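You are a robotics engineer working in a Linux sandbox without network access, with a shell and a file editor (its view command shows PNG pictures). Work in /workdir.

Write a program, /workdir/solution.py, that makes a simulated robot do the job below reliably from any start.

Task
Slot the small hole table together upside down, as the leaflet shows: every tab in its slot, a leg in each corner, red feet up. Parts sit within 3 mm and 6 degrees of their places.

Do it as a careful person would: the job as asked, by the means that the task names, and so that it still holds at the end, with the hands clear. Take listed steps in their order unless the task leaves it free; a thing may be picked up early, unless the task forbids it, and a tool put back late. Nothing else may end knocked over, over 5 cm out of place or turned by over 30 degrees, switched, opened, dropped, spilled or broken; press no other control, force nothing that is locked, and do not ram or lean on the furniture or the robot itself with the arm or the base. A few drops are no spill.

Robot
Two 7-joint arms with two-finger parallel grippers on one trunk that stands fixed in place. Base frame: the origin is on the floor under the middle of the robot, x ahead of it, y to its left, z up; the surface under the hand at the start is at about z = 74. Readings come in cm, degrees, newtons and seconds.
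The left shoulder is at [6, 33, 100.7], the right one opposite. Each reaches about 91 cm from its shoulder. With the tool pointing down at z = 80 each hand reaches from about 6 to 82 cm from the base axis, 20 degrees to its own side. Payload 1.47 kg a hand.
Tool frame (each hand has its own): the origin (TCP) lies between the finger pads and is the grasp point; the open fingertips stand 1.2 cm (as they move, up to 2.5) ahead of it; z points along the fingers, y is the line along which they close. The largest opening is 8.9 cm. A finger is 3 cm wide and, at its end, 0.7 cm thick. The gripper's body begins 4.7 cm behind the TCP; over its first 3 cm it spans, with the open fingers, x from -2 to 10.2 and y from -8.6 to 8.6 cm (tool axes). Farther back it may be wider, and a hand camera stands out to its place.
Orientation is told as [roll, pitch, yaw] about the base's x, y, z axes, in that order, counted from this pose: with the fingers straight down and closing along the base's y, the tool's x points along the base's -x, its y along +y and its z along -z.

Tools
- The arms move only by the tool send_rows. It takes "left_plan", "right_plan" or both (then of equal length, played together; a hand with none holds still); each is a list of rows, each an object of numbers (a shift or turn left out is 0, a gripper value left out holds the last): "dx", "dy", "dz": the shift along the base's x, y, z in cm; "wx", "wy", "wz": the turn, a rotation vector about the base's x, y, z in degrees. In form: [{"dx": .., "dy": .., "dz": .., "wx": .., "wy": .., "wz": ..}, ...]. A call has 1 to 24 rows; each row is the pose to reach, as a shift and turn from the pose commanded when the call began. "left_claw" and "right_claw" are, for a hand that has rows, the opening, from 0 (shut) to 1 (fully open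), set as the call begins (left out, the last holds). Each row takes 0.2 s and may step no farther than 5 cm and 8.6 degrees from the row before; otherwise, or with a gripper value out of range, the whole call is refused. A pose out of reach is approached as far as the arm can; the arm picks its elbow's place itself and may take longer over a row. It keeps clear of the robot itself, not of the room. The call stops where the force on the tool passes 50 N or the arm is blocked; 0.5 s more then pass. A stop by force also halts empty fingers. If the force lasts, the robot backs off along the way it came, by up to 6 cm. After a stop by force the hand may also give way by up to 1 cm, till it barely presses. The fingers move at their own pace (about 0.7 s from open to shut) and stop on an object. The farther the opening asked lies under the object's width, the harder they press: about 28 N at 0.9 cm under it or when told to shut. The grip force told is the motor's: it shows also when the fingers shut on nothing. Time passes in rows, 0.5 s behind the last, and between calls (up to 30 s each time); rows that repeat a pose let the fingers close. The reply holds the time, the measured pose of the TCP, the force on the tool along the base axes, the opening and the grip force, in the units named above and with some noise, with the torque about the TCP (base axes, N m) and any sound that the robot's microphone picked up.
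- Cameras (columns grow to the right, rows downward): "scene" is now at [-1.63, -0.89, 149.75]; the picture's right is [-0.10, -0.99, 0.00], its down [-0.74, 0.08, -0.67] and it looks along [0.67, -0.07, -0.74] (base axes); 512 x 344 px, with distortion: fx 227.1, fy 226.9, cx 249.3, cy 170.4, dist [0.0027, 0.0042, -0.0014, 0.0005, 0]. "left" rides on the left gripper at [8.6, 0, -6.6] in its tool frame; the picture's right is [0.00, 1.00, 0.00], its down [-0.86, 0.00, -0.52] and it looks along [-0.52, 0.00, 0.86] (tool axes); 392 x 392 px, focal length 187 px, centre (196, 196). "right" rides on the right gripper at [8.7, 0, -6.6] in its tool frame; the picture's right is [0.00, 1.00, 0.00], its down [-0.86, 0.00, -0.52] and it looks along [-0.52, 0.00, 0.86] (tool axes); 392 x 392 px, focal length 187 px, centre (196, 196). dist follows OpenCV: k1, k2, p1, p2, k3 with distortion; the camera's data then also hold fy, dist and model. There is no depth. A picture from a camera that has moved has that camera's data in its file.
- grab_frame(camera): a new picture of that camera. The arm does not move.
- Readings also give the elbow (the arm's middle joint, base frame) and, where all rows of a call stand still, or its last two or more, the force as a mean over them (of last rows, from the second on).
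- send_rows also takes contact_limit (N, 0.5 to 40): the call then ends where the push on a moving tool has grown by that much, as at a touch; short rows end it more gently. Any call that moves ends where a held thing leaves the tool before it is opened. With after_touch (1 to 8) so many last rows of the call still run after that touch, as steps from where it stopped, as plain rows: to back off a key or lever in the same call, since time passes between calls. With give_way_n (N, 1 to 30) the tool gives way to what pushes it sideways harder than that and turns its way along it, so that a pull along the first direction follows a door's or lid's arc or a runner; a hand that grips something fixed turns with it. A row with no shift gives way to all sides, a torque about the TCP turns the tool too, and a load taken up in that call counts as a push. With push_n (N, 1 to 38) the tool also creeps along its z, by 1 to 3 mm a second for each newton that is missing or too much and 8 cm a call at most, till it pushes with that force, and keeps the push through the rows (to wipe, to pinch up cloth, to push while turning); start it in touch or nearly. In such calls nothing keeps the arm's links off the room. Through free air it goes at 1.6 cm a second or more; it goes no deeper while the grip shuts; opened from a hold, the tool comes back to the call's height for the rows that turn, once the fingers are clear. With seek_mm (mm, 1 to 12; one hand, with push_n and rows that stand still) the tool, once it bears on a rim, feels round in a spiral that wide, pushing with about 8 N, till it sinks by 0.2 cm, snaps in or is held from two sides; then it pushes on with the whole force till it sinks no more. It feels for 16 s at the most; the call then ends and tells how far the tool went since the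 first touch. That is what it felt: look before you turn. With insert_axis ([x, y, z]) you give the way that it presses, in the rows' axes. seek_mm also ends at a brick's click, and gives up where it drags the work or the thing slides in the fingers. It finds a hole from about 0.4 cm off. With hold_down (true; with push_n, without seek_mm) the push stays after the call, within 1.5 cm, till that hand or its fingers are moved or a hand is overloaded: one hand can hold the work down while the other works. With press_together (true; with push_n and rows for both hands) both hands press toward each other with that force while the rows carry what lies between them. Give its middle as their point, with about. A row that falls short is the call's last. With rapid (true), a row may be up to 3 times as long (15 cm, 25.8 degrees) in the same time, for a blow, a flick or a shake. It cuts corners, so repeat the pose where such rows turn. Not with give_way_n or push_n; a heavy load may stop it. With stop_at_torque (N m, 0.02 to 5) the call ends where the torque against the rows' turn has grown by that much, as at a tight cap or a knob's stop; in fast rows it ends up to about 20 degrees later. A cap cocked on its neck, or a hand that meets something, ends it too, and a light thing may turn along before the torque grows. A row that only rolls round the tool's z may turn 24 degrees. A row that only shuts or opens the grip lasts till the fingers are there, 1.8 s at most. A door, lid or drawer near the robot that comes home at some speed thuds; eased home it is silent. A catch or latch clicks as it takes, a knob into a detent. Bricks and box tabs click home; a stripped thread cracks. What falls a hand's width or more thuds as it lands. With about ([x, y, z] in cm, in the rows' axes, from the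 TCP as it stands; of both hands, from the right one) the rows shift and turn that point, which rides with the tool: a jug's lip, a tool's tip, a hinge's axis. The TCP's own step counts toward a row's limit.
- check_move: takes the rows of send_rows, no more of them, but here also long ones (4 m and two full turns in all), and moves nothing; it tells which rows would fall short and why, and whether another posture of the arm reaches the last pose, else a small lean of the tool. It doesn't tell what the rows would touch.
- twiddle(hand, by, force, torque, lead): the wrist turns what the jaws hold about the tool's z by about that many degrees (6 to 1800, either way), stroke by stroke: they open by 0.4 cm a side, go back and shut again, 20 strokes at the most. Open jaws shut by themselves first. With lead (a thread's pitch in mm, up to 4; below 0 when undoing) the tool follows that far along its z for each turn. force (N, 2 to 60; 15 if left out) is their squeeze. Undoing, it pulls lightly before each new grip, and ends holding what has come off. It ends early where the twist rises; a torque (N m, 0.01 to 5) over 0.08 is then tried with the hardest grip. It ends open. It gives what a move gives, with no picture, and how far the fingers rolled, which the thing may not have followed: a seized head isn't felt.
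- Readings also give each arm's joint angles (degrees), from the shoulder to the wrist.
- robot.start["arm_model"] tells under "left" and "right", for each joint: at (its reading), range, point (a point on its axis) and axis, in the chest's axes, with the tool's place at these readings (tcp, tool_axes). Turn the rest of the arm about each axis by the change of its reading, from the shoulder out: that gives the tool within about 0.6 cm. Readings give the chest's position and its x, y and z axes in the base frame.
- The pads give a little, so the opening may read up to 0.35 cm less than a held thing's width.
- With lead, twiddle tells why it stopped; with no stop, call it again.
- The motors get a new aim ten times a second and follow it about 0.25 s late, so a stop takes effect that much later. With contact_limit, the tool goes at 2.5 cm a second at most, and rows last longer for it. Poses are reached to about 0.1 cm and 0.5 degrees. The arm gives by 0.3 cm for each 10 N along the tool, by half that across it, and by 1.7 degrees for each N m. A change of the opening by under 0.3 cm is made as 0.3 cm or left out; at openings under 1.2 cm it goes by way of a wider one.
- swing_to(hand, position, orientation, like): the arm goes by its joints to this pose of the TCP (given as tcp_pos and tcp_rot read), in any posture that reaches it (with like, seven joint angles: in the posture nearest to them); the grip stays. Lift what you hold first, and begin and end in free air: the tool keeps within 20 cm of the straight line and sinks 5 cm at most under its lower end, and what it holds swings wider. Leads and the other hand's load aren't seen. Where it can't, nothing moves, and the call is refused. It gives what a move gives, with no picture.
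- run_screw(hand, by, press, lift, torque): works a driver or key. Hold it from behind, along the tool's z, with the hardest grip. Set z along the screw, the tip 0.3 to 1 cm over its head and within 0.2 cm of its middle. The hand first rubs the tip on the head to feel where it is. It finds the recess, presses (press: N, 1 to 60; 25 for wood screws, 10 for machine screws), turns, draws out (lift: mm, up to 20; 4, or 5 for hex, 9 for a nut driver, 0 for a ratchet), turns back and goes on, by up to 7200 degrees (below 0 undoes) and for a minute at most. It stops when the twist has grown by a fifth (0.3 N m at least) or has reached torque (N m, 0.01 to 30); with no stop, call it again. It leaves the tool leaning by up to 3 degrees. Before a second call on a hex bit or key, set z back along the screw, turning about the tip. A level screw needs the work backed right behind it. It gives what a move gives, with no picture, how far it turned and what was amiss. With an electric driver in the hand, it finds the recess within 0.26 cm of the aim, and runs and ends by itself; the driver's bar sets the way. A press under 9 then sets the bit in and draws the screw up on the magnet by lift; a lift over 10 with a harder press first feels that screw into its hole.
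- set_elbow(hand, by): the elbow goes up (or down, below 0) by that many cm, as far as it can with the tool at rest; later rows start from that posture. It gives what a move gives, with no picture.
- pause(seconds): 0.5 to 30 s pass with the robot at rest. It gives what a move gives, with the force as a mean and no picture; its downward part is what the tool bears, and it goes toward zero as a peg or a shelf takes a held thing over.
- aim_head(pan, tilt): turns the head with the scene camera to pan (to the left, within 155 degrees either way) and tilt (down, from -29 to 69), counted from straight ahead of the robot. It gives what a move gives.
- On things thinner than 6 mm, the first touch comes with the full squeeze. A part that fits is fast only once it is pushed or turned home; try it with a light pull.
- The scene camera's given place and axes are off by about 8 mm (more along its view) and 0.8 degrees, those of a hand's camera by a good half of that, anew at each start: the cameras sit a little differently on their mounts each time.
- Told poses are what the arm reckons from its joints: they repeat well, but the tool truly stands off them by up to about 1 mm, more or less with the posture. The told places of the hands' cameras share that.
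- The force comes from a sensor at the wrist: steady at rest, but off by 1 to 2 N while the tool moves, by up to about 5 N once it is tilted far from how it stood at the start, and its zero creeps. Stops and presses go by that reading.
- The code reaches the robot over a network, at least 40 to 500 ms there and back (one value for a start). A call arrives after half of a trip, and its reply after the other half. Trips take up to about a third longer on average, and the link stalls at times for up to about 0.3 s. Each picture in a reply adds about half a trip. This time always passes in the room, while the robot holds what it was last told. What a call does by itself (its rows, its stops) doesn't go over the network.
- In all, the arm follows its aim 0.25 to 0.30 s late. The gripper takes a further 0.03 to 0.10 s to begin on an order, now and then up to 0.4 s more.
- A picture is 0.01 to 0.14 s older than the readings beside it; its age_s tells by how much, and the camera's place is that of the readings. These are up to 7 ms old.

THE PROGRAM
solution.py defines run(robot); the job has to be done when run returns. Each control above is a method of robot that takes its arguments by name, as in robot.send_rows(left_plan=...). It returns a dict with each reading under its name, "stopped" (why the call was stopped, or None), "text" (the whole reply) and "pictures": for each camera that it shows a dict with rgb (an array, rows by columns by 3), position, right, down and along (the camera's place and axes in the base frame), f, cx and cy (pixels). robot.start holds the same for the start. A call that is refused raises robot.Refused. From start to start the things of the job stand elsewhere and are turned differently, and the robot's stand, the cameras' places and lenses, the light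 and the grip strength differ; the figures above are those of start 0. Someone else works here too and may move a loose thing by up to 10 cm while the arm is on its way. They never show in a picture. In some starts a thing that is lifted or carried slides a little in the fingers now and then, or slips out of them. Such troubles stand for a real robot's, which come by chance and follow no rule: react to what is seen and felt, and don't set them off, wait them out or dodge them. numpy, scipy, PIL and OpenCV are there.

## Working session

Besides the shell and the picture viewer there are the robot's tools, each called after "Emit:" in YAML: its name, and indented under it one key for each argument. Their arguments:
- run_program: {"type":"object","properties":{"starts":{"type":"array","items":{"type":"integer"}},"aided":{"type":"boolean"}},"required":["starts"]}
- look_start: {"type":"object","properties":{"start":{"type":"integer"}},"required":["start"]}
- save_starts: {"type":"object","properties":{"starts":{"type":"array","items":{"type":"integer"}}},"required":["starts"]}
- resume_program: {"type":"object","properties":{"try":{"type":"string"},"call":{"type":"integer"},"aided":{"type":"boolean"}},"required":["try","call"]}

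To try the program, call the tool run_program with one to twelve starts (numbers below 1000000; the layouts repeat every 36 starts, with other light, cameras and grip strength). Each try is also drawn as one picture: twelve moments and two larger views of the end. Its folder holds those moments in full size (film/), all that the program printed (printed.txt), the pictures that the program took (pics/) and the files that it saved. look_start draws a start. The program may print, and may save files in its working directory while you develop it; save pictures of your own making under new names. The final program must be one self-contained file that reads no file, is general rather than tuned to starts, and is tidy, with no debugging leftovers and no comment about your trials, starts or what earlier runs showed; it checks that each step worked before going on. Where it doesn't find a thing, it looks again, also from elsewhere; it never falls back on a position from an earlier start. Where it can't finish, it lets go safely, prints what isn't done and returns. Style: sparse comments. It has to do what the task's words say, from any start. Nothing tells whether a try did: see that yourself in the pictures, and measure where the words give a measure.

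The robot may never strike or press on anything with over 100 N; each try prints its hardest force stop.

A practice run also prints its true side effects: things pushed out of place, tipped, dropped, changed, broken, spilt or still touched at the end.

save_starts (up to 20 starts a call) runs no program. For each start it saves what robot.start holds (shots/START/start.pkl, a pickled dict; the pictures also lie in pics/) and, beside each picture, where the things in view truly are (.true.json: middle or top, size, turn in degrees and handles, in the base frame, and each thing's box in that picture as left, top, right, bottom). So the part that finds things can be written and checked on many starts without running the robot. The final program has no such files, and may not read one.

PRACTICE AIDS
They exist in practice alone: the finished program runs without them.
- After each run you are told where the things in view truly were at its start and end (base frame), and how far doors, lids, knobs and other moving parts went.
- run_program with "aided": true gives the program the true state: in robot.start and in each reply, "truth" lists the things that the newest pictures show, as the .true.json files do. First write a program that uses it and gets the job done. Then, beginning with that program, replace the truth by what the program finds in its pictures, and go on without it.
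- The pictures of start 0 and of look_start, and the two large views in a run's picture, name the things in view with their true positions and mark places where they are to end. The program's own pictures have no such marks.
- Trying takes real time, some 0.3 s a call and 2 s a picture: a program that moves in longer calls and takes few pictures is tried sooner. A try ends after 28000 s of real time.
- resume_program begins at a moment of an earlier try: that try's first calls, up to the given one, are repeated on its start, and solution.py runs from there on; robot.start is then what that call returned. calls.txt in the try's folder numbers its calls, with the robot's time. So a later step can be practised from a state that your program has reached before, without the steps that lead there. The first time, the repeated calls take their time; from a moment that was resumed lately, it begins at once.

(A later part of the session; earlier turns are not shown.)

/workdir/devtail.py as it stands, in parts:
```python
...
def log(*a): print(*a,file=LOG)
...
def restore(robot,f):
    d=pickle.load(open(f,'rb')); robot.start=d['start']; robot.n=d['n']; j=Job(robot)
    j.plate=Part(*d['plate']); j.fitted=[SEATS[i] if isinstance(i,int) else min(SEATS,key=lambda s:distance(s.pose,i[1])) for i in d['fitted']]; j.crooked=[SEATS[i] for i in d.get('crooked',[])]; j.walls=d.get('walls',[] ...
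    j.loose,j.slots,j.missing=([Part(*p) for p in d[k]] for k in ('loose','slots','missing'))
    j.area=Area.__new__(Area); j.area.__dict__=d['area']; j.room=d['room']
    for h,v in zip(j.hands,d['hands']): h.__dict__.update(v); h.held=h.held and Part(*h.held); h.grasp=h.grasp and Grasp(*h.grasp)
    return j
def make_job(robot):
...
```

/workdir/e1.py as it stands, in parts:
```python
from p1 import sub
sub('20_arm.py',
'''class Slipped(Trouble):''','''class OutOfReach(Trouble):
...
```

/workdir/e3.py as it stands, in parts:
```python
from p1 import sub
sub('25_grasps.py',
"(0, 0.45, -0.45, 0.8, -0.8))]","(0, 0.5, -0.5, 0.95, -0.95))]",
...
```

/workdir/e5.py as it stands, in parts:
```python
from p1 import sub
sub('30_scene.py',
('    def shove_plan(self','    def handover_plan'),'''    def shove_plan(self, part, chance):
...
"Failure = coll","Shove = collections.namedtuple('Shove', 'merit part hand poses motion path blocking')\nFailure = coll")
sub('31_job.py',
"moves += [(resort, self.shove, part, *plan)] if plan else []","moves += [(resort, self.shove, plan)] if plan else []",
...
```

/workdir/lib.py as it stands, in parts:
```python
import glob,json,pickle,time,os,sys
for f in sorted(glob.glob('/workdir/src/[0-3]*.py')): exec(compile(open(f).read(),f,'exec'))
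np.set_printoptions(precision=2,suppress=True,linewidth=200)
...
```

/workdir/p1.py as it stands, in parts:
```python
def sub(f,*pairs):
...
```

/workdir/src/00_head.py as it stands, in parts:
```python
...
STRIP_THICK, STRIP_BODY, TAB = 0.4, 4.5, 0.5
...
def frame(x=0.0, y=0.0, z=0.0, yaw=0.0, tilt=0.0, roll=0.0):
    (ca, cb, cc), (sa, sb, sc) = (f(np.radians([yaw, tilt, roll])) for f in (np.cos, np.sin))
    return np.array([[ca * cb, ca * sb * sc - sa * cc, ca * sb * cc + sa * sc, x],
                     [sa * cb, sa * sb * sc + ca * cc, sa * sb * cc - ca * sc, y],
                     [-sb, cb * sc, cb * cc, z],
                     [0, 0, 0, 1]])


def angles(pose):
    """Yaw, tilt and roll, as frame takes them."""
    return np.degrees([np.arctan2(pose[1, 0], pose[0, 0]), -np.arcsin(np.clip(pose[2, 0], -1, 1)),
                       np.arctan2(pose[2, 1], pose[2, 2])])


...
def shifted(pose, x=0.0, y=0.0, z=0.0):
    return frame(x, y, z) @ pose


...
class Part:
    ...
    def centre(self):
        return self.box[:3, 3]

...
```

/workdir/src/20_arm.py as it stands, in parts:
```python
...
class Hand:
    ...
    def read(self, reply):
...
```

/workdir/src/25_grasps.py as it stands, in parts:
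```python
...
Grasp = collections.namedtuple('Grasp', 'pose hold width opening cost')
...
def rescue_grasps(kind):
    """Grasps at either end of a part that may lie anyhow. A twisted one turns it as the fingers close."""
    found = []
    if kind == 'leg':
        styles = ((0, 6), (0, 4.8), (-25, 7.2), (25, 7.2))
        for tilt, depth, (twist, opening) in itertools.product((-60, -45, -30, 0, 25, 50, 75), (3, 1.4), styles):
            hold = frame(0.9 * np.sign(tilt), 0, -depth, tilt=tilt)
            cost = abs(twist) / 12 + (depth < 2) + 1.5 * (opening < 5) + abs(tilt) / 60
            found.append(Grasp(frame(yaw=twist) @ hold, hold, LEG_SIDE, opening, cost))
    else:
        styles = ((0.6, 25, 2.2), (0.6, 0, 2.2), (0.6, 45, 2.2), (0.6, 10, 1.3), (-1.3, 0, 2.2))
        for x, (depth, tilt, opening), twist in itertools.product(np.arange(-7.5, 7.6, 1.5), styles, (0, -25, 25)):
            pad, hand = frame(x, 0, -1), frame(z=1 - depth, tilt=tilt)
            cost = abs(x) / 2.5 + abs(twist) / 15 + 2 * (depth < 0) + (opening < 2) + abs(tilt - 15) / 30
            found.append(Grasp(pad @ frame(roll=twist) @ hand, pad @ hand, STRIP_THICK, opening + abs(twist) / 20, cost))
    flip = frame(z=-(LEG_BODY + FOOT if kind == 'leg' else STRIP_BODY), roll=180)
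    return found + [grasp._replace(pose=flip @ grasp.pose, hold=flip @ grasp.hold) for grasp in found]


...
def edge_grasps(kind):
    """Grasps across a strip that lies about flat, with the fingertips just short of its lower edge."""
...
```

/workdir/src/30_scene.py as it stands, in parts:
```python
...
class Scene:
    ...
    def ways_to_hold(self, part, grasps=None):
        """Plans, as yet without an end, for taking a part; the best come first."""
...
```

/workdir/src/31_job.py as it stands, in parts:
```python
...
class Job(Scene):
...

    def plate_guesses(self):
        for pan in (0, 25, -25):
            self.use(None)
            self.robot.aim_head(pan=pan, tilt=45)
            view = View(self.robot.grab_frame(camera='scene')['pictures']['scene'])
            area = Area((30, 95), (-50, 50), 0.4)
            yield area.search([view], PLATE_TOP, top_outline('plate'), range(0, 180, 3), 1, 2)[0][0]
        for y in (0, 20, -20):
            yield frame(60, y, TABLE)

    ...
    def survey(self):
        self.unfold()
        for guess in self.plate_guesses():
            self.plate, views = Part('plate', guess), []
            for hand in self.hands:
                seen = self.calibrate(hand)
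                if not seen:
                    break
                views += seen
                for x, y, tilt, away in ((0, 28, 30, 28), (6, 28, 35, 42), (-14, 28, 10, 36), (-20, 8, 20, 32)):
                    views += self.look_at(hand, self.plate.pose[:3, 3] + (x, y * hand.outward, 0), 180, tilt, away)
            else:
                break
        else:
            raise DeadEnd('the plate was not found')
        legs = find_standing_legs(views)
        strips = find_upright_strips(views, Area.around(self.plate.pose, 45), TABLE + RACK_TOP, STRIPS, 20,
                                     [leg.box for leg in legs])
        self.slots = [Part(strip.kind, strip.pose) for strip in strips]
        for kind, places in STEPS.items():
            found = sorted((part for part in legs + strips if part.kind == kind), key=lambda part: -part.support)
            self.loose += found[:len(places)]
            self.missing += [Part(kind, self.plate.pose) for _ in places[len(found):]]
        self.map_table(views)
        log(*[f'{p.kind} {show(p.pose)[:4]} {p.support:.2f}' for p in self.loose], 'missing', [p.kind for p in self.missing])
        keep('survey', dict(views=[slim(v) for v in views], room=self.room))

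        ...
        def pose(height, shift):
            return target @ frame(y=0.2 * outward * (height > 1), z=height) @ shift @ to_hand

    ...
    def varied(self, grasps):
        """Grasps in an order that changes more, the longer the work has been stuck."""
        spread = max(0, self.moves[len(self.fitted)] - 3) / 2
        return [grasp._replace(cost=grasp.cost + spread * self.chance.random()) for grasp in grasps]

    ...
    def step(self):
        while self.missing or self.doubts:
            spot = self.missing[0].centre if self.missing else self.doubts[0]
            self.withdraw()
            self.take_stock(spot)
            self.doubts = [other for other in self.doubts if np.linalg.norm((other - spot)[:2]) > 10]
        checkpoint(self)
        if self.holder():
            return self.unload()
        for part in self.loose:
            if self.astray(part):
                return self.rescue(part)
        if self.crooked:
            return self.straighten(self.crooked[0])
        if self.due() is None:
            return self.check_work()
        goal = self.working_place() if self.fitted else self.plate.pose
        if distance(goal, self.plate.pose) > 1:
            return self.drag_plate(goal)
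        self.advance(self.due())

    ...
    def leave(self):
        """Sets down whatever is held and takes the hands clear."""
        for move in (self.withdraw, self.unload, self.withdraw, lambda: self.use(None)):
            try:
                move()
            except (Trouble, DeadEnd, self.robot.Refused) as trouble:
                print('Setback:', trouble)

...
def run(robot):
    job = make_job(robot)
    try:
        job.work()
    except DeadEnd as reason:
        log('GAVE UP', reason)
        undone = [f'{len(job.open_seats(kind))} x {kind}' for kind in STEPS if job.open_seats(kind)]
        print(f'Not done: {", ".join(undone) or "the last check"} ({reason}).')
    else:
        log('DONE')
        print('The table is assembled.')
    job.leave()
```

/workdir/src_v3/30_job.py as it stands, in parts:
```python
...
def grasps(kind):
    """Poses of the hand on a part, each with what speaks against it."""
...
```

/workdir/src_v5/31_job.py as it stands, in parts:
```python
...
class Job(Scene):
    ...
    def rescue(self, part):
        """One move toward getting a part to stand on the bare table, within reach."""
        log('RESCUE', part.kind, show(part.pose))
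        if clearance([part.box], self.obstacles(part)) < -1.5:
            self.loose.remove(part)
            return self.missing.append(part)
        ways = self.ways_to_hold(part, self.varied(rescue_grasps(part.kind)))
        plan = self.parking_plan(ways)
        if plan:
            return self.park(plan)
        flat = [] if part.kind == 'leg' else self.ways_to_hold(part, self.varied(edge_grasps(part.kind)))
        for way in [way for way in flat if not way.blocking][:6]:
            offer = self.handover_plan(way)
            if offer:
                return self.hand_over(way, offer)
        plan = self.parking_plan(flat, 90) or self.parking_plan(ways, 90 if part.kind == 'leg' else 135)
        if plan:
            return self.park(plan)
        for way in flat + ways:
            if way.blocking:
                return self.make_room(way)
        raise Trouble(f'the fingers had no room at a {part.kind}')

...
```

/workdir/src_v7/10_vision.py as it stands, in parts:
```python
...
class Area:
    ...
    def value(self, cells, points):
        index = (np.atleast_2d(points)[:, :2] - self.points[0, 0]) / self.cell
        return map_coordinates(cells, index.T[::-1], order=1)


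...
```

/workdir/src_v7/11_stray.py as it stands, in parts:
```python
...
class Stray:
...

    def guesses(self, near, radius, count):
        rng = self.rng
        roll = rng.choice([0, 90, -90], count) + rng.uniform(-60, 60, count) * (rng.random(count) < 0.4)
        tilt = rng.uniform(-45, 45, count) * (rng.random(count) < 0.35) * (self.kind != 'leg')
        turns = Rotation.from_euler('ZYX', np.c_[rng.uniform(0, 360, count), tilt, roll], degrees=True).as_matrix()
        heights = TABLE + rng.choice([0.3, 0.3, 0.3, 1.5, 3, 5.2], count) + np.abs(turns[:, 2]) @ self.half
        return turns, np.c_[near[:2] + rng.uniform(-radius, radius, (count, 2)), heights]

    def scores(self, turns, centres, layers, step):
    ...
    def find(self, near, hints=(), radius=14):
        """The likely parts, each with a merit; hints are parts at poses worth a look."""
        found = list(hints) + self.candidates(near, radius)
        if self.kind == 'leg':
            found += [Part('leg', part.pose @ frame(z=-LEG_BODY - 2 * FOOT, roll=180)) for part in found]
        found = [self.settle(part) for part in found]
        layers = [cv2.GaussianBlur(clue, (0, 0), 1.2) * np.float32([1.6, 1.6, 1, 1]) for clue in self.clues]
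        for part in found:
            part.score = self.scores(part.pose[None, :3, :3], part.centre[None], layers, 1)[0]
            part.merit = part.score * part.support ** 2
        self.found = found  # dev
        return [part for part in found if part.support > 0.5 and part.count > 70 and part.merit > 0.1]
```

```bash
cd /workdir && cat > final.py <<'EOF'
"""Builds the final program from src/ without the development hooks."""
import ast,glob,sys,collections,re
text=''.join(open(f).read() for f in sorted(glob.glob('/workdir/src/[0-3]*.py')))
lines=text.split('\n'); drop=set()
for node in ast.walk(ast.parse(text)):
    if isinstance(node,ast.Expr) and isinstance(node.value,ast.Call) and getattr(node.value.func,'id','') in ('log','keep','hs','stash','checkpoint'):
        drop|=set(range(node.lineno-1,node.end_lineno))
text='\n'.join(l for i,l in enumerate(lines) if i not in drop and not l.endswith('# dev')).replace('make_job(robot)','Job(robot)')
tree=ast.parse(text)
open(sys.argv[1],'w').write(text)
words=collections.Counter(re.findall(r'[A-Za-z_]\w*',text))
print('lines',text.count('\n'),'once:',[n for n in {getattr(x,'name',None) or getattr(x,'attr',None) or getattr(x,'id',None) for x in ast.walk(tree) if isinstance(x,(ast.FunctionDef,ast.ClassDef)) or isinstance(getattr(x,'ctx',None),ast.Store)} if n and words[n]<2])
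loads={x.attr for x in ast.walk(tree) if isinstance(x,ast.Attribute) and isinstance(x.ctx,ast.Load)}
print('attrs never read:',{x.attr for x in ast.walk(tree) if isinstance(x,ast.Attribute) and isinstance(x.ctx,ast.Store)}-loads)
for f in ast.walk(tree):
    if isinstance(f,ast.FunctionDef):
        st={x.id for x in ast.walk(f) if isinstance(x,ast.Name) and isinstance(x.ctx,ast.Store)}|{a.arg for a in f.args.args}
        ld={x.id for x in ast.walk(f) if isinstance(x,ast.Name) and isinstance(x.ctx,ast.Load)}
        if st-ld-{'_','self'}: print('unused in',f.name,st-ld-{'_','self'})
import builtins
defined={x.id for x in ast.walk(tree) if isinstance(x,ast.Name) and isinstance(x.ctx,ast.Store)}|{x.arg for x in ast.walk(tree) if isinstance(x,ast.arg)}|{x.name for x in ast.walk(tree) if isinstance(x,(ast.FunctionDef,ast.ClassDef,ast.ExceptHandler))}|{(a.asname or a.name) for x in ast.walk(tree) if isinstance(x,(ast.Import,ast.ImportFrom)) for a in x.names}|set(dir(builtins))
print('undefined:',{x.id for x in ast.walk(tree) if isinstance(x,ast.Name)}-defined)
for i,l in enumerate(text.split('\n')):
    if len(l)>120: print(i+1,len(l),l)
EOF
python3 final.py /tmp/final_solution.py; cat p1.py
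```

```text
lines 2114 once: ['run']
attrs never read: set()
undefined: set()
757 124             layers = [cv2.GaussianBlur(clue, (0, 0), blur) * np.float32([1 + blur / 2] * 2 + [1, 1]) for clue in self.clues]
888 121                 change = drift + slopes.T @ np.linalg.solve(slopes @ slopes.T + 0.002 * np.eye(6), miss - slopes @ drift)
1027 122         holds = [(frame(max(0, tilt - 45) / 15, 0, -1.4, tilt=tilt), abs(tilt - 15) / 15) for tilt in (15, 0, 30, 45, 60)]
1048 121             found.append(Grasp(pad @ frame(roll=twist) @ hand, pad @ hand, STRIP_THICK, opening + abs(twist) / 20, cost))
1065 125     for x, tilt, twist, yaw in itertools.product(np.arange(-6, 6.1, 1.5), (0, 15, -15, 30), (0, -12, 12, -25, 25), (0, 180)):
1272 121         goals = [shifted(self.plate.pose, *far * frame(yaw=turn)[:2, 0]) for far in (3, 5) for turn in range(0, 360, 30)]
1325 125             plans = self.ways_to_hold(Part(part.kind, pose @ frame(roll=90 - angles(pose)[2] % 180)), edge_grasps(part.kind))
1935 121         ways, flat = (self.ways_to_hold(part, self.varied(grasps(part.kind))) for grasps in (rescue_grasps, edge_grasps))
def sub(f,*pairs):
    s=open('/workdir/src/'+f).read()
    for a,b in zip(pairs[::2],pairs[1::2]):
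        if isinstance(a,tuple):
            i=s.index(a[0]); j=s.index(a[1],i+1); s=s[:i]+b+s[j:]
        else:
            assert s.count(a)==1,(s.count(a),a); s=s.replace(a,b)
    open('/workdir/src/'+f,'w').write(s)
```

```bash
cd /workdir && cat > /tmp/e.py <<'EOF'
from p1 import sub
sub('11_stray.py', '''            layers = [cv2.GaussianBlur(clue, (0, 0), blur) * np.float32([1 + blur / 2] * 2 + [1, 1]) for clue in self.clues]
''', '''            layers = self.blurred(blur)
''', '''        layers = [cv2.GaussianBlur(clue, (0, 0), 1.2) * np.float32([1.6, 1.6, 1, 1]) for clue in self.clues]
        for part in found:
            part.score = self.scores(part.pose[None, :3, :3], part.centre[None], layers, 1)[0]
            part.merit = part.score * part.support ** 2
''', '''        layers = self.blurred(1.2)
        for part in found:
            part.merit = self.scores(part.pose[None, :3, :3], part.centre[None], layers, 1)[0] * part.support ** 2
''', '''    def guesses(self, near, radius, count):
''', '''    def blurred(self, blur):
        gain = np.float32([1 + blur / 2, 1 + blur / 2, 1, 1])
        return [cv2.GaussianBlur(clue, (0, 0), blur) * gain for clue in self.clues]

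    def guesses(self, near, radius, count):
''')
sub('20_arm.py', '''                change = drift + slopes.T @ np.linalg.solve(slopes @ slopes.T + 0.002 * np.eye(6), miss - slopes @ drift)
''', '''                damped = slopes @ slopes.T + 0.002 * np.eye(6)
                change = drift + slopes.T @ np.linalg.solve(damped, miss - slopes @ drift)
''')
sub('25_grasps.py', '''        holds = [(frame(max(0, tilt - 45) / 15, 0, -1.4, tilt=tilt), abs(tilt - 15) / 15) for tilt in (15, 0, 30, 45, 60)]
''', '''        holds = [(frame(max(0, tilt - 45) / 15, 0, -1.4, tilt=tilt), abs(tilt - 15) / 15)
                 for tilt in (15, 0, 30, 45, 60)]
''', '''            found.append(Grasp(pad @ frame(roll=twist) @ hand, pad @ hand, STRIP_THICK, opening + abs(twist) / 20, cost))
''', '''            twisted = pad @ frame(roll=twist) @ hand
            found.append(Grasp(twisted, pad @ hand, STRIP_THICK, opening + abs(twist) / 20, cost))
''', '''    found = []
    for x, tilt, twist, yaw in itertools.product(np.arange(-6, 6.1, 1.5), (0, 15, -15, 30), (0, -12, 12, -25, 25), (0, 180)):
''', '''    found, tilts, twists = [], (0, 15, -15, 30), (0, -12, 12, -25, 25)
    for x, tilt, twist, yaw in itertools.product(np.arange(-6, 6.1, 1.5), tilts, twists, (0, 180)):
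''')
sub('30_scene.py', '''        goals = [shifted(self.plate.pose, *far * frame(yaw=turn)[:2, 0]) for far in (3, 5) for turn in range(0, 360, 30)]
''', '''        goals = [shifted(self.plate.pose, *far * frame(yaw=turn)[:2, 0])
                 for far in (3, 5) for turn in range(0, 360, 30)]
''', '''            plans = self.ways_to_hold(Part(part.kind, pose @ frame(roll=90 - angles(pose)[2] % 180)), edge_grasps(part.kind))
''', '''            flat = Part(part.kind, pose @ frame(roll=90 - angles(pose)[2] % 180))
            plans = self.ways_to_hold(flat, edge_grasps(part.kind))
''')
sub('31_job.py', '''        ways, flat = (self.ways_to_hold(part, self.varied(grasps(part.kind))) for grasps in (rescue_grasps, edge_grasps))
''', '''        ways = self.ways_to_hold(part, self.varied(rescue_grasps(part.kind)))
        flat = self.ways_to_hold(part, self.varied(edge_grasps(part.kind)))
''', '''    def plate_guesses(self):
''', '''    def places_to_search(self):
        """Where the hands' cameras are to look for the plate: where the head's suggests, then across the table."""
''', 'for guess in self.plate_guesses():', 'for guess in self.places_to_search():',
'''    else:
        log('DONE')
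        print('The table is assembled.')
    job.leave()
''', '''    else:
        log('DONE')
        print('The table is assembled.')
    finally:
        job.leave()
''')
EOF
python3 /tmp/e.py && python3 final.py /tmp/final_solution.py && grep -n "\.score\b" src/*.py; ./build.sh devtail.py; python3 t24.py 3 5 50 100 150 2>&1 | cut -c1-150
```

```text
lines 2125 once: ['run']
attrs never read: set()
undefined: set()
2219 solution.py
5 ok long rib [ 62.  10.  79. 159. -14. -78.] hand(-1) 1s
50 ok leg [ 48.  -3.  85. 117.   0.  -0.] 0s
100 ok long apron [  71.   22.   74.  179.    0. -117.] hand(-1) 0s
150 ok cross rib [  63.    4.   84. -178.    0.   -1.] stand(-0) 1s
```

Emit:
run_program:
  starts: [2016,2017,2018,2019,2020,2021,2022,2023,2024,2025,2026,2027]

```text
start 2016: the program ran to its end; ended at 969 s after 597 calls; force stops 0; side effects: none; picture: runs/045_start2016/film.png
truly, at the start (base frame, cm): slotted hole plate middle [75.1, -0.9, 74.3], turned -93.0 degrees; long rib middle [72.0, 27.6, 76.9], turned 0.0 degrees; long apron middle [72.0, 24.2, 76.9], turned 0.0 degrees; long rib middle [72.0, 20.8, 76.9], turned 0.0 degrees; long apron middle [72.0, 17.4, 76.9], turned 0.0 degrees; cross rib middle [72.0, -18.4, 76.9], turned 0.0 degrees; short apron middle [72.0, -21.8, 76.9], turned 0.0 degrees; cross rib middle [72.0, -25.2, 76.9], turned 0.0 degrees; short apron middle [72.0, -28.6, 76.9], turned 0.0 degrees; square tube leg middle [58.9, -9.7, 79.5], turned -29.0 degrees; square tube leg middle [74.3, -34.4, 79.5], turned -100.0 degrees; square tube leg middle [55.0, -3.3, 79.5], turned 96.0 degrees; square tube leg middle [51.7, -15.0, 79.5], turned 135.0 degrees; blue hose middle [58.5, 49.6, 74.5]; yellow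 plug middle [69.4, 61.3, 75.0], turned -90.0 degrees; blue plug middle [69.7, 54.7, 74.8], turned -90.0 degrees
truly, at the end (base frame, cm): slotted hole plate middle [59.9, 0.1, 74.3], turned -94.0 degrees; long rib middle [54.9, 0.5, 76.6], turned -94.0 degrees; long apron middle [69.4, -0.6, 76.6], turned -94.0 degrees; long rib middle [64.9, -0.3, 76.6], turned -94.0 degrees; long apron middle [50.4, 0.8, 76.6], turned -94.0 degrees; cross rib middle [60.4, 7.6, 76.6], turned -4.0 degrees; short apron middle [59.0, -11.9, 76.6], turned -4.0 degrees; cross rib middle [59.4, -7.4, 76.6], turned -4.0 degrees; short apron middle [60.8, 12.1, 76.6], turned -4.0 degrees; square tube leg middle [51.9, -9.2, 80.1], turned -4.0 degrees; square tube leg middle [53.4, 10.4, 80.1], turned -94.0 degrees; square tube leg middle [67.8, 9.4, 80.1], turned 86.0 degrees; square tube leg middle [66.5, -10.2, 80.1], turned 176.0 degrees; blue hose middle [58.5, 49.6, 74.5]
The table is assembled.

start 2017: the program ran to its end; ended at 744 s after 505 calls; force stops 0; side effects: none; picture: runs/045_start2017/film.png
truly, at the start (base frame, cm): slotted hole plate middle [63.2, -0.9, 74.3], turned -97.0 degrees; long rib middle [62.0, 27.6, 76.9], turned 0.0 degrees; long apron middle [62.0, 24.2, 76.9], turned 0.0 degrees; long rib middle [62.0, 20.8, 76.9], turned 0.0 degrees; long apron middle [62.0, 17.4, 76.9], turned 0.0 degrees; cross rib middle [62.0, -18.4, 76.9], turned 0.0 degrees; short apron middle [62.0, -21.8, 76.9], turned 0.0 degrees; cross rib middle [62.0, -25.2, 76.9], turned 0.0 degrees; short apron middle [62.0, -28.6, 76.9], turned 0.0 degrees; square tube leg middle [43.5, -25.7, 79.5], turned -148.0 degrees; square tube leg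 middle [45.0, -17.0, 79.5], turned -159.0 degrees; square tube leg middle [46.0, 21.3, 79.5], turned -173.0 degrees; square tube leg middle [42.7, 2.3, 79.5], turned -144.0 degrees; blue plug middle [59.7, 44.3, 74.8], turned -90.0 degrees; blue hose middle [48.5, 49.6, 74.5]
truly, at the end (base frame, cm): slotted hole plate middle [63.2, -0.9, 74.3], turned -97.0 degrees; long rib middle [58.2, -0.3, 76.6], turned -97.0 degrees; long apron middle [53.7, 0.2, 76.6], turned -97.0 degrees; long rib middle [68.1, -1.5, 76.6], turned -97.0 degrees; long apron middle [72.6, -2.0, 76.6], turned 83.0 degrees; cross rib middle [64.1, 6.5, 76.6], turned -7.0 degrees; short apron middle [61.7, -12.9, 76.6], turned -7.0 degrees; cross rib middle [62.3, -8.4, 76.6], turned -7.0 degrees; short apron middle [64.6, 11.0, 76.6], turned -7.0 degrees; square tube leg middle [54.8, -9.7, 80.1], turned -97.0 degrees; square tube leg middle [69.2, -11.6, 80.1], turned -97.0 degrees; square tube leg middle [71.4, 7.9, 80.1], turned -97.0 degrees; square tube leg middle [57.1, 9.7, 80.1], turned 173.0 degrees; blue hose middle [48.5, 49.6, 74.5]; knurled nut middle [52.6, -58.0, 74.8], turned -90.0 degrees; blue plug middle [59.7, 44.3, 74.8], turned -90.0 degrees
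The table is assembled.

start 2018: the program ran to its end; ended at 904 s after 532 calls; force stops 0; side effects: none; picture: runs/045_start2018/film.png
truly, at the start (base frame, cm): slotted hole plate middle [54.7, 6.8, 74.3], turned -91.0 degrees; long rib middle [57.0, 32.6, 76.9], turned 0.0 degrees; long apron middle [57.0, 29.2, 76.9], turned 0.0 degrees; long rib middle [57.0, 25.8, 76.9], turned 0.0 degrees; long apron middle [57.0, 22.4, 76.9], turned 0.0 degrees; cross rib middle [57.0, -13.4, 76.9], turned 0.0 degrees; short apron middle [57.0, -16.8, 76.9], turned 0.0 degrees; cross rib middle [57.0, -20.2, 76.9], turned 0.0 degrees; short apron middle [57.0, -23.6, 76.9], turned 0.0 degrees; square tube leg middle [71.4, -32.5, 79.5], turned -6.0 degrees; square tube leg middle [38.3, -8.7, 79.5], turned 50.0 degrees; square tube leg middle [39.4, 23.1, 79.5], turned -42.0 degrees; square tube leg middle [38.0, 3.9, 79.5], turned -76.0 degrees; blue plug middle [54.7, 49.3, 74.8], turned -90.0 degrees
truly, at the end (base frame, cm): slotted hole plate middle [54.4, 6.3, 74.3], turned -90.0 degrees; long rib middle [49.5, 6.4, 76.6], turned -90.0 degrees; long apron middle [64.0, 6.3, 76.6], turned -90.0 degrees; long rib middle [59.5, 6.3, 76.6], turned -90.0 degrees; long apron middle [44.9, 6.4, 76.6], turned -90.0 degrees; cross rib middle [54.4, -1.2, 76.6], turned 0.0 degrees; short apron middle [54.4, -5.7, 76.6], turned 0.0 degrees; cross rib middle [54.5, 13.8, 76.6], turned 0.0 degrees; short apron middle [54.6, 18.3, 76.6], turned 0.0 degrees; square tube leg middle [47.3, 16.1, 80.1], turned 0.0 degrees; square tube leg middle [61.7, -3.4, 80.1], turned 90.0 degrees; square tube leg middle [47.2, -3.5, 80.1], turned -90.0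 degrees; square tube leg middle [61.7, 16.0, 80.1], turned -90.0 degrees; blue hose middle [43.5, 54.5, 74.5]; knurled nut middle [47.6, -53.0, 74.8], turned -90.0 degrees; knurled nut middle [47.6, -60.0, 74.8], turned -90.0 degrees
The table is assembled.

start 2019: the program ran to its end; ended at 1478 s after 849 calls; force stops 0; side effects: none; picture: runs/045_start2019/film.png
truly, at the start (base frame, cm): slotted hole plate middle [61.8, 2.0, 74.3], turned -178.0 degrees; long rib middle [62.0, 32.6, 76.9], turned 0.0 degrees; long apron middle [62.0, 29.2, 76.9], turned 0.0 degrees; long rib middle [62.0, 25.8, 76.9], turned 0.0 degrees; long apron middle [62.0, 22.4, 76.9], turned 0.0 degrees; cross rib middle [62.0, -13.4, 76.9], turned 0.0 degrees; short apron middle [62.0, -16.8, 76.9], turned 0.0 degrees; cross rib middle [62.0, -20.2, 76.9], turned 0.0 degrees; short apron middle [62.0, -23.6, 76.9], turned 0.0 degrees; square tube leg middle [59.9, -29.2, 79.5], turned 135.0 degrees; square tube leg middle [41.7, -29.6, 79.5], turned 104.0 degrees; square tube leg middle [47.3, -13.4, 79.5], turned 7.0 degrees; square tube leg middle [43.9, -22.8, 79.5], turned 7.0 degrees
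truly, at the end (base frame, cm): slotted hole plate middle [61.8, 2.0, 74.3], turned -178.0 degrees; long rib middle [61.6, 7.0, 76.6], turned 2.0 degrees; long apron middle [61.4, 11.5, 76.6], turned 2.0 degrees; long rib middle [61.9, -3.0, 76.6], turned 2.0 degrees; long apron middle [62.1, -7.9, 76.6], turned 2.0 degrees; cross rib middle [69.2, 2.3, 76.6], turned -88.0 degrees; short apron middle [73.8, 2.4, 76.6], turned -88.0 degrees; cross rib middle [54.3, 1.7, 76.6], turned 92.0 degrees; short apron middle [49.7, 1.5, 76.6], turned 92.0 degrees; square tube leg middle [51.8, -42.1, 79.5], turned 90.0 degrees; square tube leg middle [62.9, -19.3, 76.0], turned 2.0 degrees; square tube leg middle [47.3, -13.4, 79.5], turned 7.0 degrees; square tube leg middle [71.2, 9.7, 80.1], turned 92.0 degrees; blue hose middle [48.5, 54.6, 74.5]; knurled nut middle [52.6, -53.0, 74.8], turned -90.0 degrees; knurled nut middle [52.6, -60.0, 74.8], turned -90.0 degrees
Setback: a leg slipped out of the fingers
Not done: 3 x leg (a leg slipped out of the fingers).

start 2020: the program ran to its end; ended at 907 s after 601 calls; force stops 0; side effects: none; picture: runs/045_start2020/film.png
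truly, at the start (base frame, cm): slotted hole plate middle [71.6, 12.0, 74.3], turned -86.0 degrees; long rib middle [72.0, 37.6, 76.9], turned 0.0 degrees; long apron middle [72.0, 34.2, 76.9], turned 0.0 degrees; long rib middle [72.0, 30.8, 76.9], turned 0.0 degrees; long apron middle [72.0, 27.4, 76.9], turned 0.0 degrees; cross rib middle [72.0, -8.4, 76.9], turned 0.0 degrees; short apron middle [72.0, -11.8, 76.9], turned 0.0 degrees; cross rib middle [72.0, -15.2, 76.9], turned 0.0 degrees; short apron middle [72.0, -18.6, 76.9], turned 0.0 degrees; square tube leg middle [54.2, -2.9, 79.5], turned -100.0 degrees; square tube leg middle [55.2, -12.5, 79.5], turned 61.0 degrees; square tube leg middle [56.2, 15.7, 79.5], turned -167.0 degrees; square tube leg middle [53.9, 6.3, 79.5], turned -101.0 degrees; knurled nut middle [62.6, -48.0, 74.8], turned -90.0 degrees; pipe flange middle [70.4, -47.0, 74.9], turned -90.0 degrees
truly, at the end (base frame, cm): slotted hole plate middle [60.2, 8.4, 74.3], turned -85.0 degrees; long rib middle [65.2, 8.8, 76.6], turned -85.0 degrees; long apron middle [50.7, 7.5, 76.6], turned -85.0 degrees; long rib middle [55.2, 7.9, 76.6], turned -85.0 degrees; long apron middle [69.7, 9.2, 76.6], turned -85.0 degrees; cross rib middle [60.8, 0.9, 76.6], turned 5.0 degrees; short apron middle [61.3, -3.6, 76.6], turned 5.0 degrees; cross rib middle [59.5, 15.8, 76.6], turned 5.0 degrees; short apron middle [59.1, 20.3, 76.6], turned 5.0 degrees; square tube leg middle [52.1, 17.5, 80.1], turned -85.0 degrees; square tube leg middle [68.3, -0.7, 80.1], turned 95.0 degrees; square tube leg middle [53.8, -2.0, 80.1], turned -175.0 degrees; square tube leg middle [66.6, 18.8, 80.1], turned -85.0 degrees; blue hose middle [58.5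, 59.6, 74.5]; knurled nut middle [62.6, -48.0, 74.8], turned -90.0 degrees; knurled nut middle [62.6, -55.0, 74.8], turned -90.0 degrees
The table is assembled.

start 2021: the program ran to its end; ended at 1041 s after 582 calls; force stops 0; side effects: none; picture: runs/045_start2021/film.png
truly, at the start (base frame, cm): slotted hole plate middle [58.2, 4.4, 74.3], turned -100.0 degrees; long rib middle [62.0, 32.6, 76.9], turned 0.0 degrees; long apron middle [62.0, 29.2, 76.9], turned 0.0 degrees; long rib middle [62.0, 25.8, 76.9], turned 0.0 degrees; long apron middle [62.0, 22.4, 76.9], turned 0.0 degrees; cross rib middle [62.0, -13.4, 76.9], turned 0.0 degrees; short apron middle [62.0, -16.8, 76.9], turned 0.0 degrees; cross rib middle [62.0, -20.2, 76.9], turned 0.0 degrees; short apron middle [62.0, -23.6, 76.9], turned 0.0 degrees; square tube leg middle [54.4, -29.9, 79.5], turned 66.0 degrees; square tube leg middle [64.3, -29.0, 79.5], turned 61.0 degrees; square tube leg middle [44.1, 26.4, 79.5], turned 51.0 degrees; square tube leg middle [48.9, -14.5, 79.5], turned -178.0 degrees; knurled nut middle [52.6, -53.0, 74.8], turned -90.0 degrees; pipe flange middle [60.4, -52.0, 74.9], turned -90.0 degrees; stop peg middle [68.6, -52.5, 77.5], turned -90.0 degrees
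truly, at the end (base frame, cm): slotted hole plate middle [58.2, 4.4, 74.3], turned -100.0 degrees; long rib middle [53.3, 5.3, 76.6], turned -100.0 degrees; long apron middle [67.6, 2.7, 76.6], turned -101.0 degrees; long rib middle [63.1, 3.6, 76.6], turned -101.0 degrees; long apron middle [48.8, 6.2, 76.6], turned -101.0 degrees; cross rib middle [59.5, 11.8, 76.6], turned -11.0 degrees; short apron middle [60.4, 16.2, 76.6], turned -10.0 degrees; cross rib middle [56.9, -2.9, 76.6], turned -10.0 degrees; short apron middle [56.0, -7.4, 76.6], turned -11.0 degrees; square tube leg middle [63.5, -6.5, 80.1], turned 79.0 degrees; square tube leg middle [49.2, -3.9, 80.1], turned 79.0 degrees; square tube leg middle [52.8, 15.3, 80.1], turned -101.0 degrees; square tube leg middle [67.1, 12.7, 80.1], turned 169.0 degrees; blue hose middle [48.5, 54.6, 74.5]; knurled nut middle [52.6, -53.0, 74.8], turned -90.0 degrees; knurled nut middle [52.6, -60.0, 74.8], turned -90.0 degrees
Setback: a long apron slipped out of the fingers
The table is assembled.

start 2022: the program ran to its end; ended at 778 s after 502 calls; force stops 0; side effects: none; picture: runs/045_start2022/film.png
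truly, at the start (base frame, cm): slotted hole plate middle [62.8, -3.5, 74.3], turned -92.0 degrees; long rib middle [62.0, 22.6, 76.9], turned 0.0 degrees; long apron middle [62.0, 19.2, 76.9], turned 0.0 degrees; long rib middle [62.0, 15.8, 76.9], turned 0.0 degrees; long apron middle [62.0, 12.4, 76.9], turned 0.0 degrees; cross rib middle [62.0, -23.4, 76.9], turned 0.0 degrees; short apron middle [62.0, -26.8, 76.9], turned 0.0 degrees; cross rib middle [62.0, -30.2, 76.9], turned 0.0 degrees; short apron middle [62.0, -33.6, 76.9], turned 0.0 degrees; square tube leg middle [47.2, -16.1, 79.5], turned 24.0 degrees; square tube leg middle [67.5, -42.3, 79.5], turned 167.0 degrees; square tube leg middle [45.1, -5.9, 79.5], turned 95.0 degrees; square tube leg middle [46.4, -26.5, 79.5], turned -157.0 degrees; blue plug middle [59.7, 39.3, 74.8], turned -90.0 degrees
truly, at the end (base frame, cm): slotted hole plate middle [62.8, -3.5, 74.3], turned -92.0 degrees; long rib middle [57.8, -3.4, 76.6], turned -92.0 degrees; long apron middle [53.3, -3.2, 76.6], turned -92.0 degrees; long rib middle [67.8, -3.7, 76.6], turned 88.0 degrees; long apron middle [72.3, -3.9, 76.6], turned 88.0 degrees; cross rib middle [62.5, -11.0, 76.6], turned -2.0 degrees; short apron middle [62.4, -15.5, 76.6], turned -2.0 degrees; cross rib middle [63.0, 4.0, 76.6], turned -2.0 degrees; short apron middle [63.2, 8.5, 76.6], turned -2.0 degrees; square tube leg middle [69.7, -13.5, 80.1], turned 88.0 degrees; square tube leg middle [55.8, 6.4, 80.1], turned -93.0 degrees; square tube leg middle [70.4, 5.9, 80.1], turned 178.0 degrees; square tube leg middle [55.2, -13.0, 80.1], turned -92.0 degrees; blue hose middle [48.5, 44.6, 74.5]; knurled nut middle [52.6, -63.0, 74.8], turned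 -90.0 degrees; blue plug middle [59.7, 49.7, 74.8], turned -90.0 degrees
The table is assembled.

start 2023: the program ran to its end; ended at 936 s after 506 calls; force stops 0; side effects: none; picture: runs/045_start2023/film.png
truly, at the start (base frame, cm): slotted hole plate middle [59.1, 0.8, 74.3], turned 104.0 degrees; long rib middle [62.0, 27.6, 76.9], turned 0.0 degrees; long apron middle [62.0, 24.2, 76.9], turned 0.0 degrees; long rib middle [62.0, 20.8, 76.9], turned 0.0 degrees; long apron middle [62.0, 17.4, 76.9], turned 0.0 degrees; cross rib middle [62.0, -18.4, 76.9], turned 0.0 degrees; short apron middle [62.0, -21.8, 76.9], turned 0.0 degrees; cross rib middle [62.0, -25.2, 76.9], turned 0.0 degrees; short apron middle [62.0, -28.6, 76.9], turned 0.0 degrees; square tube leg middle [48.0, -18.7, 79.5], turned 7.0 degrees; square tube leg middle [43.1, -31.2, 79.5], turned -48.0 degrees; square tube leg middle [42.5, 14.8, 79.5], turned -92.0 degrees; square tube leg middle [41.4, -12.1, 79.5], turned -50.0 degrees; knurled nut middle [52.6, -65.0, 74.8], turned -90.0 degrees; knurled nut middle [52.6, -58.0, 74.8], turned -90.0 degrees; branch saddle middle [59.6, -65.0, 75.5], turned -90.0 degrees
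truly, at the end (base frame, cm): slotted hole plate middle [59.1, 0.8, 74.3], turned 104.0 degrees; long rib middle [54.3, -0.4, 76.6], turned -76.0 degrees; long apron middle [49.9, -1.5, 76.6], turned -76.0 degrees; long rib middle [64.0, 1.9, 76.6], turned -77.0 degrees; long apron middle [68.4, 3.0, 76.6], turned -77.0 degrees; cross rib middle [60.9, -6.5, 76.6], turned 14.0 degrees; short apron middle [61.9, -10.9, 76.6], turned 14.0 degrees; cross rib middle [57.4, 8.1, 76.6], turned 13.0 degrees; short apron middle [56.3, 12.4, 76.6], turned 13.0 degrees; square tube leg middle [54.4, -10.4, 80.1], turned 13.0 degrees; square tube leg middle [49.8, 8.6, 80.1], turned 13.0 degrees; square tube leg middle [68.4, -7.0, 80.1], turned -77.0 degrees; square tube leg middle [64.0, 11.9, 80.1], turned 14.0 degrees; blue hose middle [48.5, 49.6, 74.5]; knurled nut middle [52.6, -58.0, 74.8], turned -90.0 degrees; blue plug middle [59.7, 44.3, 74.8], turned -90.0 degrees
The table is assembled.

start 2024: the program ran to its end; ended at 784 s after 530 calls; force stops 0; side effects: none; picture: runs/045_start2024/film.png
truly, at the start (base frame, cm): slotted hole plate middle [65.7, 0.1, 74.3], turned -7.0 degrees; long rib middle [67.0, 27.6, 76.9], turned 0.0 degrees; long apron middle [67.0, 24.2, 76.9], turned 0.0 degrees; long rib middle [67.0, 20.8, 76.9], turned 0.0 degrees; long apron middle [67.0, 17.4, 76.9], turned 0.0 degrees; cross rib middle [67.0, -18.4, 76.9], turned 0.0 degrees; short apron middle [67.0, -21.8, 76.9], turned 0.0 degrees; cross rib middle [67.0, -25.2, 76.9], turned 0.0 degrees; short apron middle [67.0, -28.6, 76.9], turned 0.0 degrees; square tube leg middle [80.8, -34.7, 79.5], turned -110.0 degrees; square tube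 leg middle [53.6, -21.7, 79.5], turned 172.0 degrees; square tube leg middle [48.1, 22.0, 79.5], turned 141.0 degrees; square tube leg middle [52.5, -36.0, 79.5], turned -109.0 degrees
truly, at the end (base frame, cm): slotted hole plate middle [61.1, -2.3, 74.3], turned -7.0 degrees; long rib middle [60.5, -7.3, 76.6], turned -7.0 degrees; long apron middle [62.3, 7.1, 76.6], turned -7.0 degrees; long rib middle [61.7, 2.7, 76.6], turned -7.0 degrees; long apron middle [59.9, -11.8, 76.6], turned -7.0 degrees; cross rib middle [53.6, -1.4, 76.6], turned 83.0 degrees; short apron middle [73.0, -3.8, 76.6], turned 83.0 degrees; cross rib middle [68.6, -3.2, 76.6], turned 83.0 degrees; short apron middle [49.2, -0.8, 76.6], turned 83.0 degrees; square tube leg middle [71.8, 3.7, 80.1], turned -97.0 degrees; square tube leg middle [69.8, -10.7, 80.1], turned 173.0 degrees; square tube leg middle [50.4, -8.3, 80.1], turned 173.0 degrees; square tube leg middle [52.3, 6.2, 80.1], turned -97.0 degrees; blue hose middle [53.5, 49.6, 74.5]; knurled nut middle [57.6, -58.0, 74.8], turned -90.0 degrees
The table is assembled.

start 2025: the program ran to its end; ended at 1521 s after 801 calls; force stops 0; side effects: none; picture: runs/045_start2025/film.png
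truly, at the start (base frame, cm): slotted hole plate middle [73.1, 14.0, 74.3], turned -91.0 degrees; long rib middle [72.0, 42.6, 76.9], turned 0.0 degrees; long apron middle [72.0, 39.2, 76.9], turned 0.0 degrees; long rib middle [72.0, 35.8, 76.9], turned 0.0 degrees; long apron middle [72.0, 32.4, 76.9], turned 0.0 degrees; cross rib middle [72.0, -3.4, 76.9], turned 0.0 degrees; short apron middle [72.0, -6.8, 76.9], turned 0.0 degrees; cross rib middle [72.0, -10.2, 76.9], turned 0.0 degrees; short apron middle [72.0, -13.6, 76.9], turned 0.0 degrees; square tube leg middle [65.0, -20.9, 79.5], turned -142.0 degrees; square tube leg middle [87.1, -17.4, 79.5], turned 161.0 degrees; square tube leg middle [56.7, -0.9, 79.5], turned 23.0 degrees; square tube leg middle [57.4, 22.7, 79.5], turned 136.0 degrees; knurled nut middle [62.6, -50.0, 74.8], turned -90.0 degrees; knurled nut middle [62.6, -43.0, 74.8], turned -90.0 degrees; blue hose middle [58.5, 64.5, 74.5]
truly, at the end (base frame, cm): slotted hole plate middle [63.8, 16.9, 74.3], turned -91.0 degrees; long rib middle [58.8, 17.0, 76.6], turned -90.0 degrees; long apron middle [54.3, 17.0, 76.6], turned -91.0 degrees; long rib middle [68.8, 16.9, 76.6], turned -91.0 degrees; long apron middle [73.3, 16.9, 76.6], turned -90.0 degrees; cross rib middle [63.9, 24.4, 76.6], turned 0.0 degrees; short apron middle [63.9, 28.9, 76.6], turned 0.0 degrees; cross rib middle [63.7, 9.4, 76.6], turned -1.0 degrees; short apron middle [63.7, 4.9, 76.6], turned 0.0 degrees; square tube leg middle [70.9, 7.0, 80.1], turned 179.0 degrees; square tube leg middle [56.5, 7.2, 80.1], turned 180.0 degrees; square tube leg middle [71.1, 26.7, 80.1], turned 0.0 degrees; square tube leg middle [56.6, 26.8, 80.1], turned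 90.0 degrees; knurled nut middle [62.6, -50.0, 74.8], turned -90.0 degrees; knurled nut middle [62.6, -43.0, 74.8], turned -90.0 degrees
Setback: a cross rib slipped out of the fingers
Setback: a cross rib slipped out of the fingers
Setback: a leg slipped out of the fingers
Setback: a leg slipped out of the fingers
The table is assembled.

start 2026: the program ran to its end; ended at 1754 s after 1046 calls; force stops 0; side effects: none; picture: runs/045_start2026/film.png
truly, at the start (base frame, cm): slotted hole plate middle [67.9, 2.2, 74.3], turned -90.0 degrees; long rib middle [67.0, 32.6, 76.9], turned 0.0 degrees; long apron middle [67.0, 29.2, 76.9], turned 0.0 degrees; long rib middle [67.0, 25.8, 76.9], turned 0.0 degrees; long apron middle [67.0, 22.4, 76.9], turned 0.0 degrees; cross rib middle [67.0, -13.4, 76.9], turned 0.0 degrees; short apron middle [67.0, -16.8, 76.9], turned 0.0 degrees; cross rib middle [67.0, -20.2, 76.9], turned 0.0 degrees; short apron middle [67.0, -23.6, 76.9], turned 0.0 degrees; square tube leg middle [48.7, -10.7, 79.5], turned 165.0 degrees; square tube leg middle [63.8, -31.4, 79.5], turned -97.0 degrees; square tube leg middle [53.1, 10.1, 79.5], turned 6.0 degrees; square tube leg middle [52.2, 1.5, 79.5], turned 103.0 degrees; knurled nut middle [57.6, -60.0, 74.8], turned -90.0 degrees; knurled nut middle [57.6, -53.0, 74.8], turned -90.0 degrees; branch saddle middle [64.6, -60.0, 75.5], turned -90.0 degrees
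truly, at the end (base frame, cm): slotted hole plate middle [59.1, 7.4, 74.3], turned -91.0 degrees; long rib middle [54.2, 7.4, 76.6], turned -91.0 degrees; long apron middle [49.6, 7.5, 76.6], turned -91.0 degrees; long rib middle [64.1, 7.2, 76.6], turned -91.0 degrees; long apron middle [68.7, 7.2, 76.6], turned -91.0 degrees; cross rib middle [59.0, -0.2, 76.6], turned 179.0 degrees; short apron middle [59.0, -4.7, 76.6], turned -1.0 degrees; cross rib middle [59.3, 14.8, 76.6], turned -1.0 degrees; short apron middle [59.4, 19.4, 76.6], turned -1.0 degrees; square tube leg middle [51.7, -2.3, 80.1], turned 179.0 degrees; square tube leg middle [66.2, -2.5, 80.1], turned -1.0 degrees; square tube leg middle [66.6, 16.9, 80.1], turned -1.0 degrees; square tube leg middle [52.0, 17.3, 80.1], turned 89.0 degrees; blue hose middle [53.5, 54.5, 74.5]; knurled nut middle [57.6, -53.0, 74.8], turned -90.0 degrees; knurled nut middle [57.6, -60.0, 74.8], turned -90.0 degrees
Setback: a cross rib slipped out of the fingers
Setback: a cross rib slipped out of the fingers
The table is assembled.

start 2027: the program ran to its end; ended at 859 s after 533 calls; force stops 0; side effects: none; picture: runs/045_start2027/film.png
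truly, at the start (base frame, cm): slotted hole plate middle [47.6, 9.5, 74.3], turned -177.0 degrees; long rib middle [57.0, 32.6, 76.9], turned 0.0 degrees; long apron middle [57.0, 29.2, 76.9], turned 0.0 degrees; long rib middle [57.0, 25.8, 76.9], turned 0.0 degrees; long apron middle [57.0, 22.4, 76.9], turned 0.0 degrees; cross rib middle [57.0, -13.4, 76.9], turned 0.0 degrees; short apron middle [57.0, -16.8, 76.9], turned 0.0 degrees; cross rib middle [57.0, -20.2, 76.9], turned 0.0 degrees; short apron middle [57.0, -23.6, 76.9], turned 0.0 degrees; square tube leg middle [60.6, -6.5, 79.5], turned -85.0 degrees; square tube leg middle [52.3, -29.6, 79.5], turned -122.0 degrees; square tube leg middle [41.0, 34.5, 79.5], turned -144.0 degrees; square tube leg middle [39.1, -21.4, 79.5], turned -17.0 degrees; blue plug middle [54.7, 49.3, 74.8], turned -90.0 degrees; blue hose middle [43.5, 54.5, 74.5]; leaflet middle [82.0, 5.5, 87.3], turned -88.0 degrees
truly, at the end (base frame, cm): slotted hole plate middle [47.6, 9.5, 74.3], turned -177.0 degrees; long rib middle [47.3, 14.5, 76.6], turned 3.0 degrees; long apron middle [47.1, 19.0, 76.6], turned 3.0 degrees; long rib middle [47.9, 4.5, 76.6], turned 3.0 degrees; long apron middle [48.2, 0.0, 76.6], turned 4.0 degrees; cross rib middle [40.1, 9.0, 76.6], turned -87.0 degrees; short apron middle [35.6, 8.7, 76.6], turned 93.0 degrees; cross rib middle [55.1, 9.9, 76.6], turned 94.0 degrees; short apron middle [59.6, 10.2, 76.6], turned 94.0 degrees; square tube leg middle [56.9, 17.4, 80.1], turned -86.0 degrees; square tube leg middle [38.4, 1.7, 80.1], turned -177.0 degrees; square tube leg middle [37.4, 16.2, 80.1], turned -177.0 degrees; square tube leg middle [57.8, 2.9, 80.1], turned 3.0 degrees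; blue hose middle [43.5, 54.5, 74.5]; knurled nut middle [47.6, -53.0, 74.8], turned -90.0 degrees; knurled nut middle [47.6, -60.0, 74.8], turned -90.0 degrees
The table is assembled.
```

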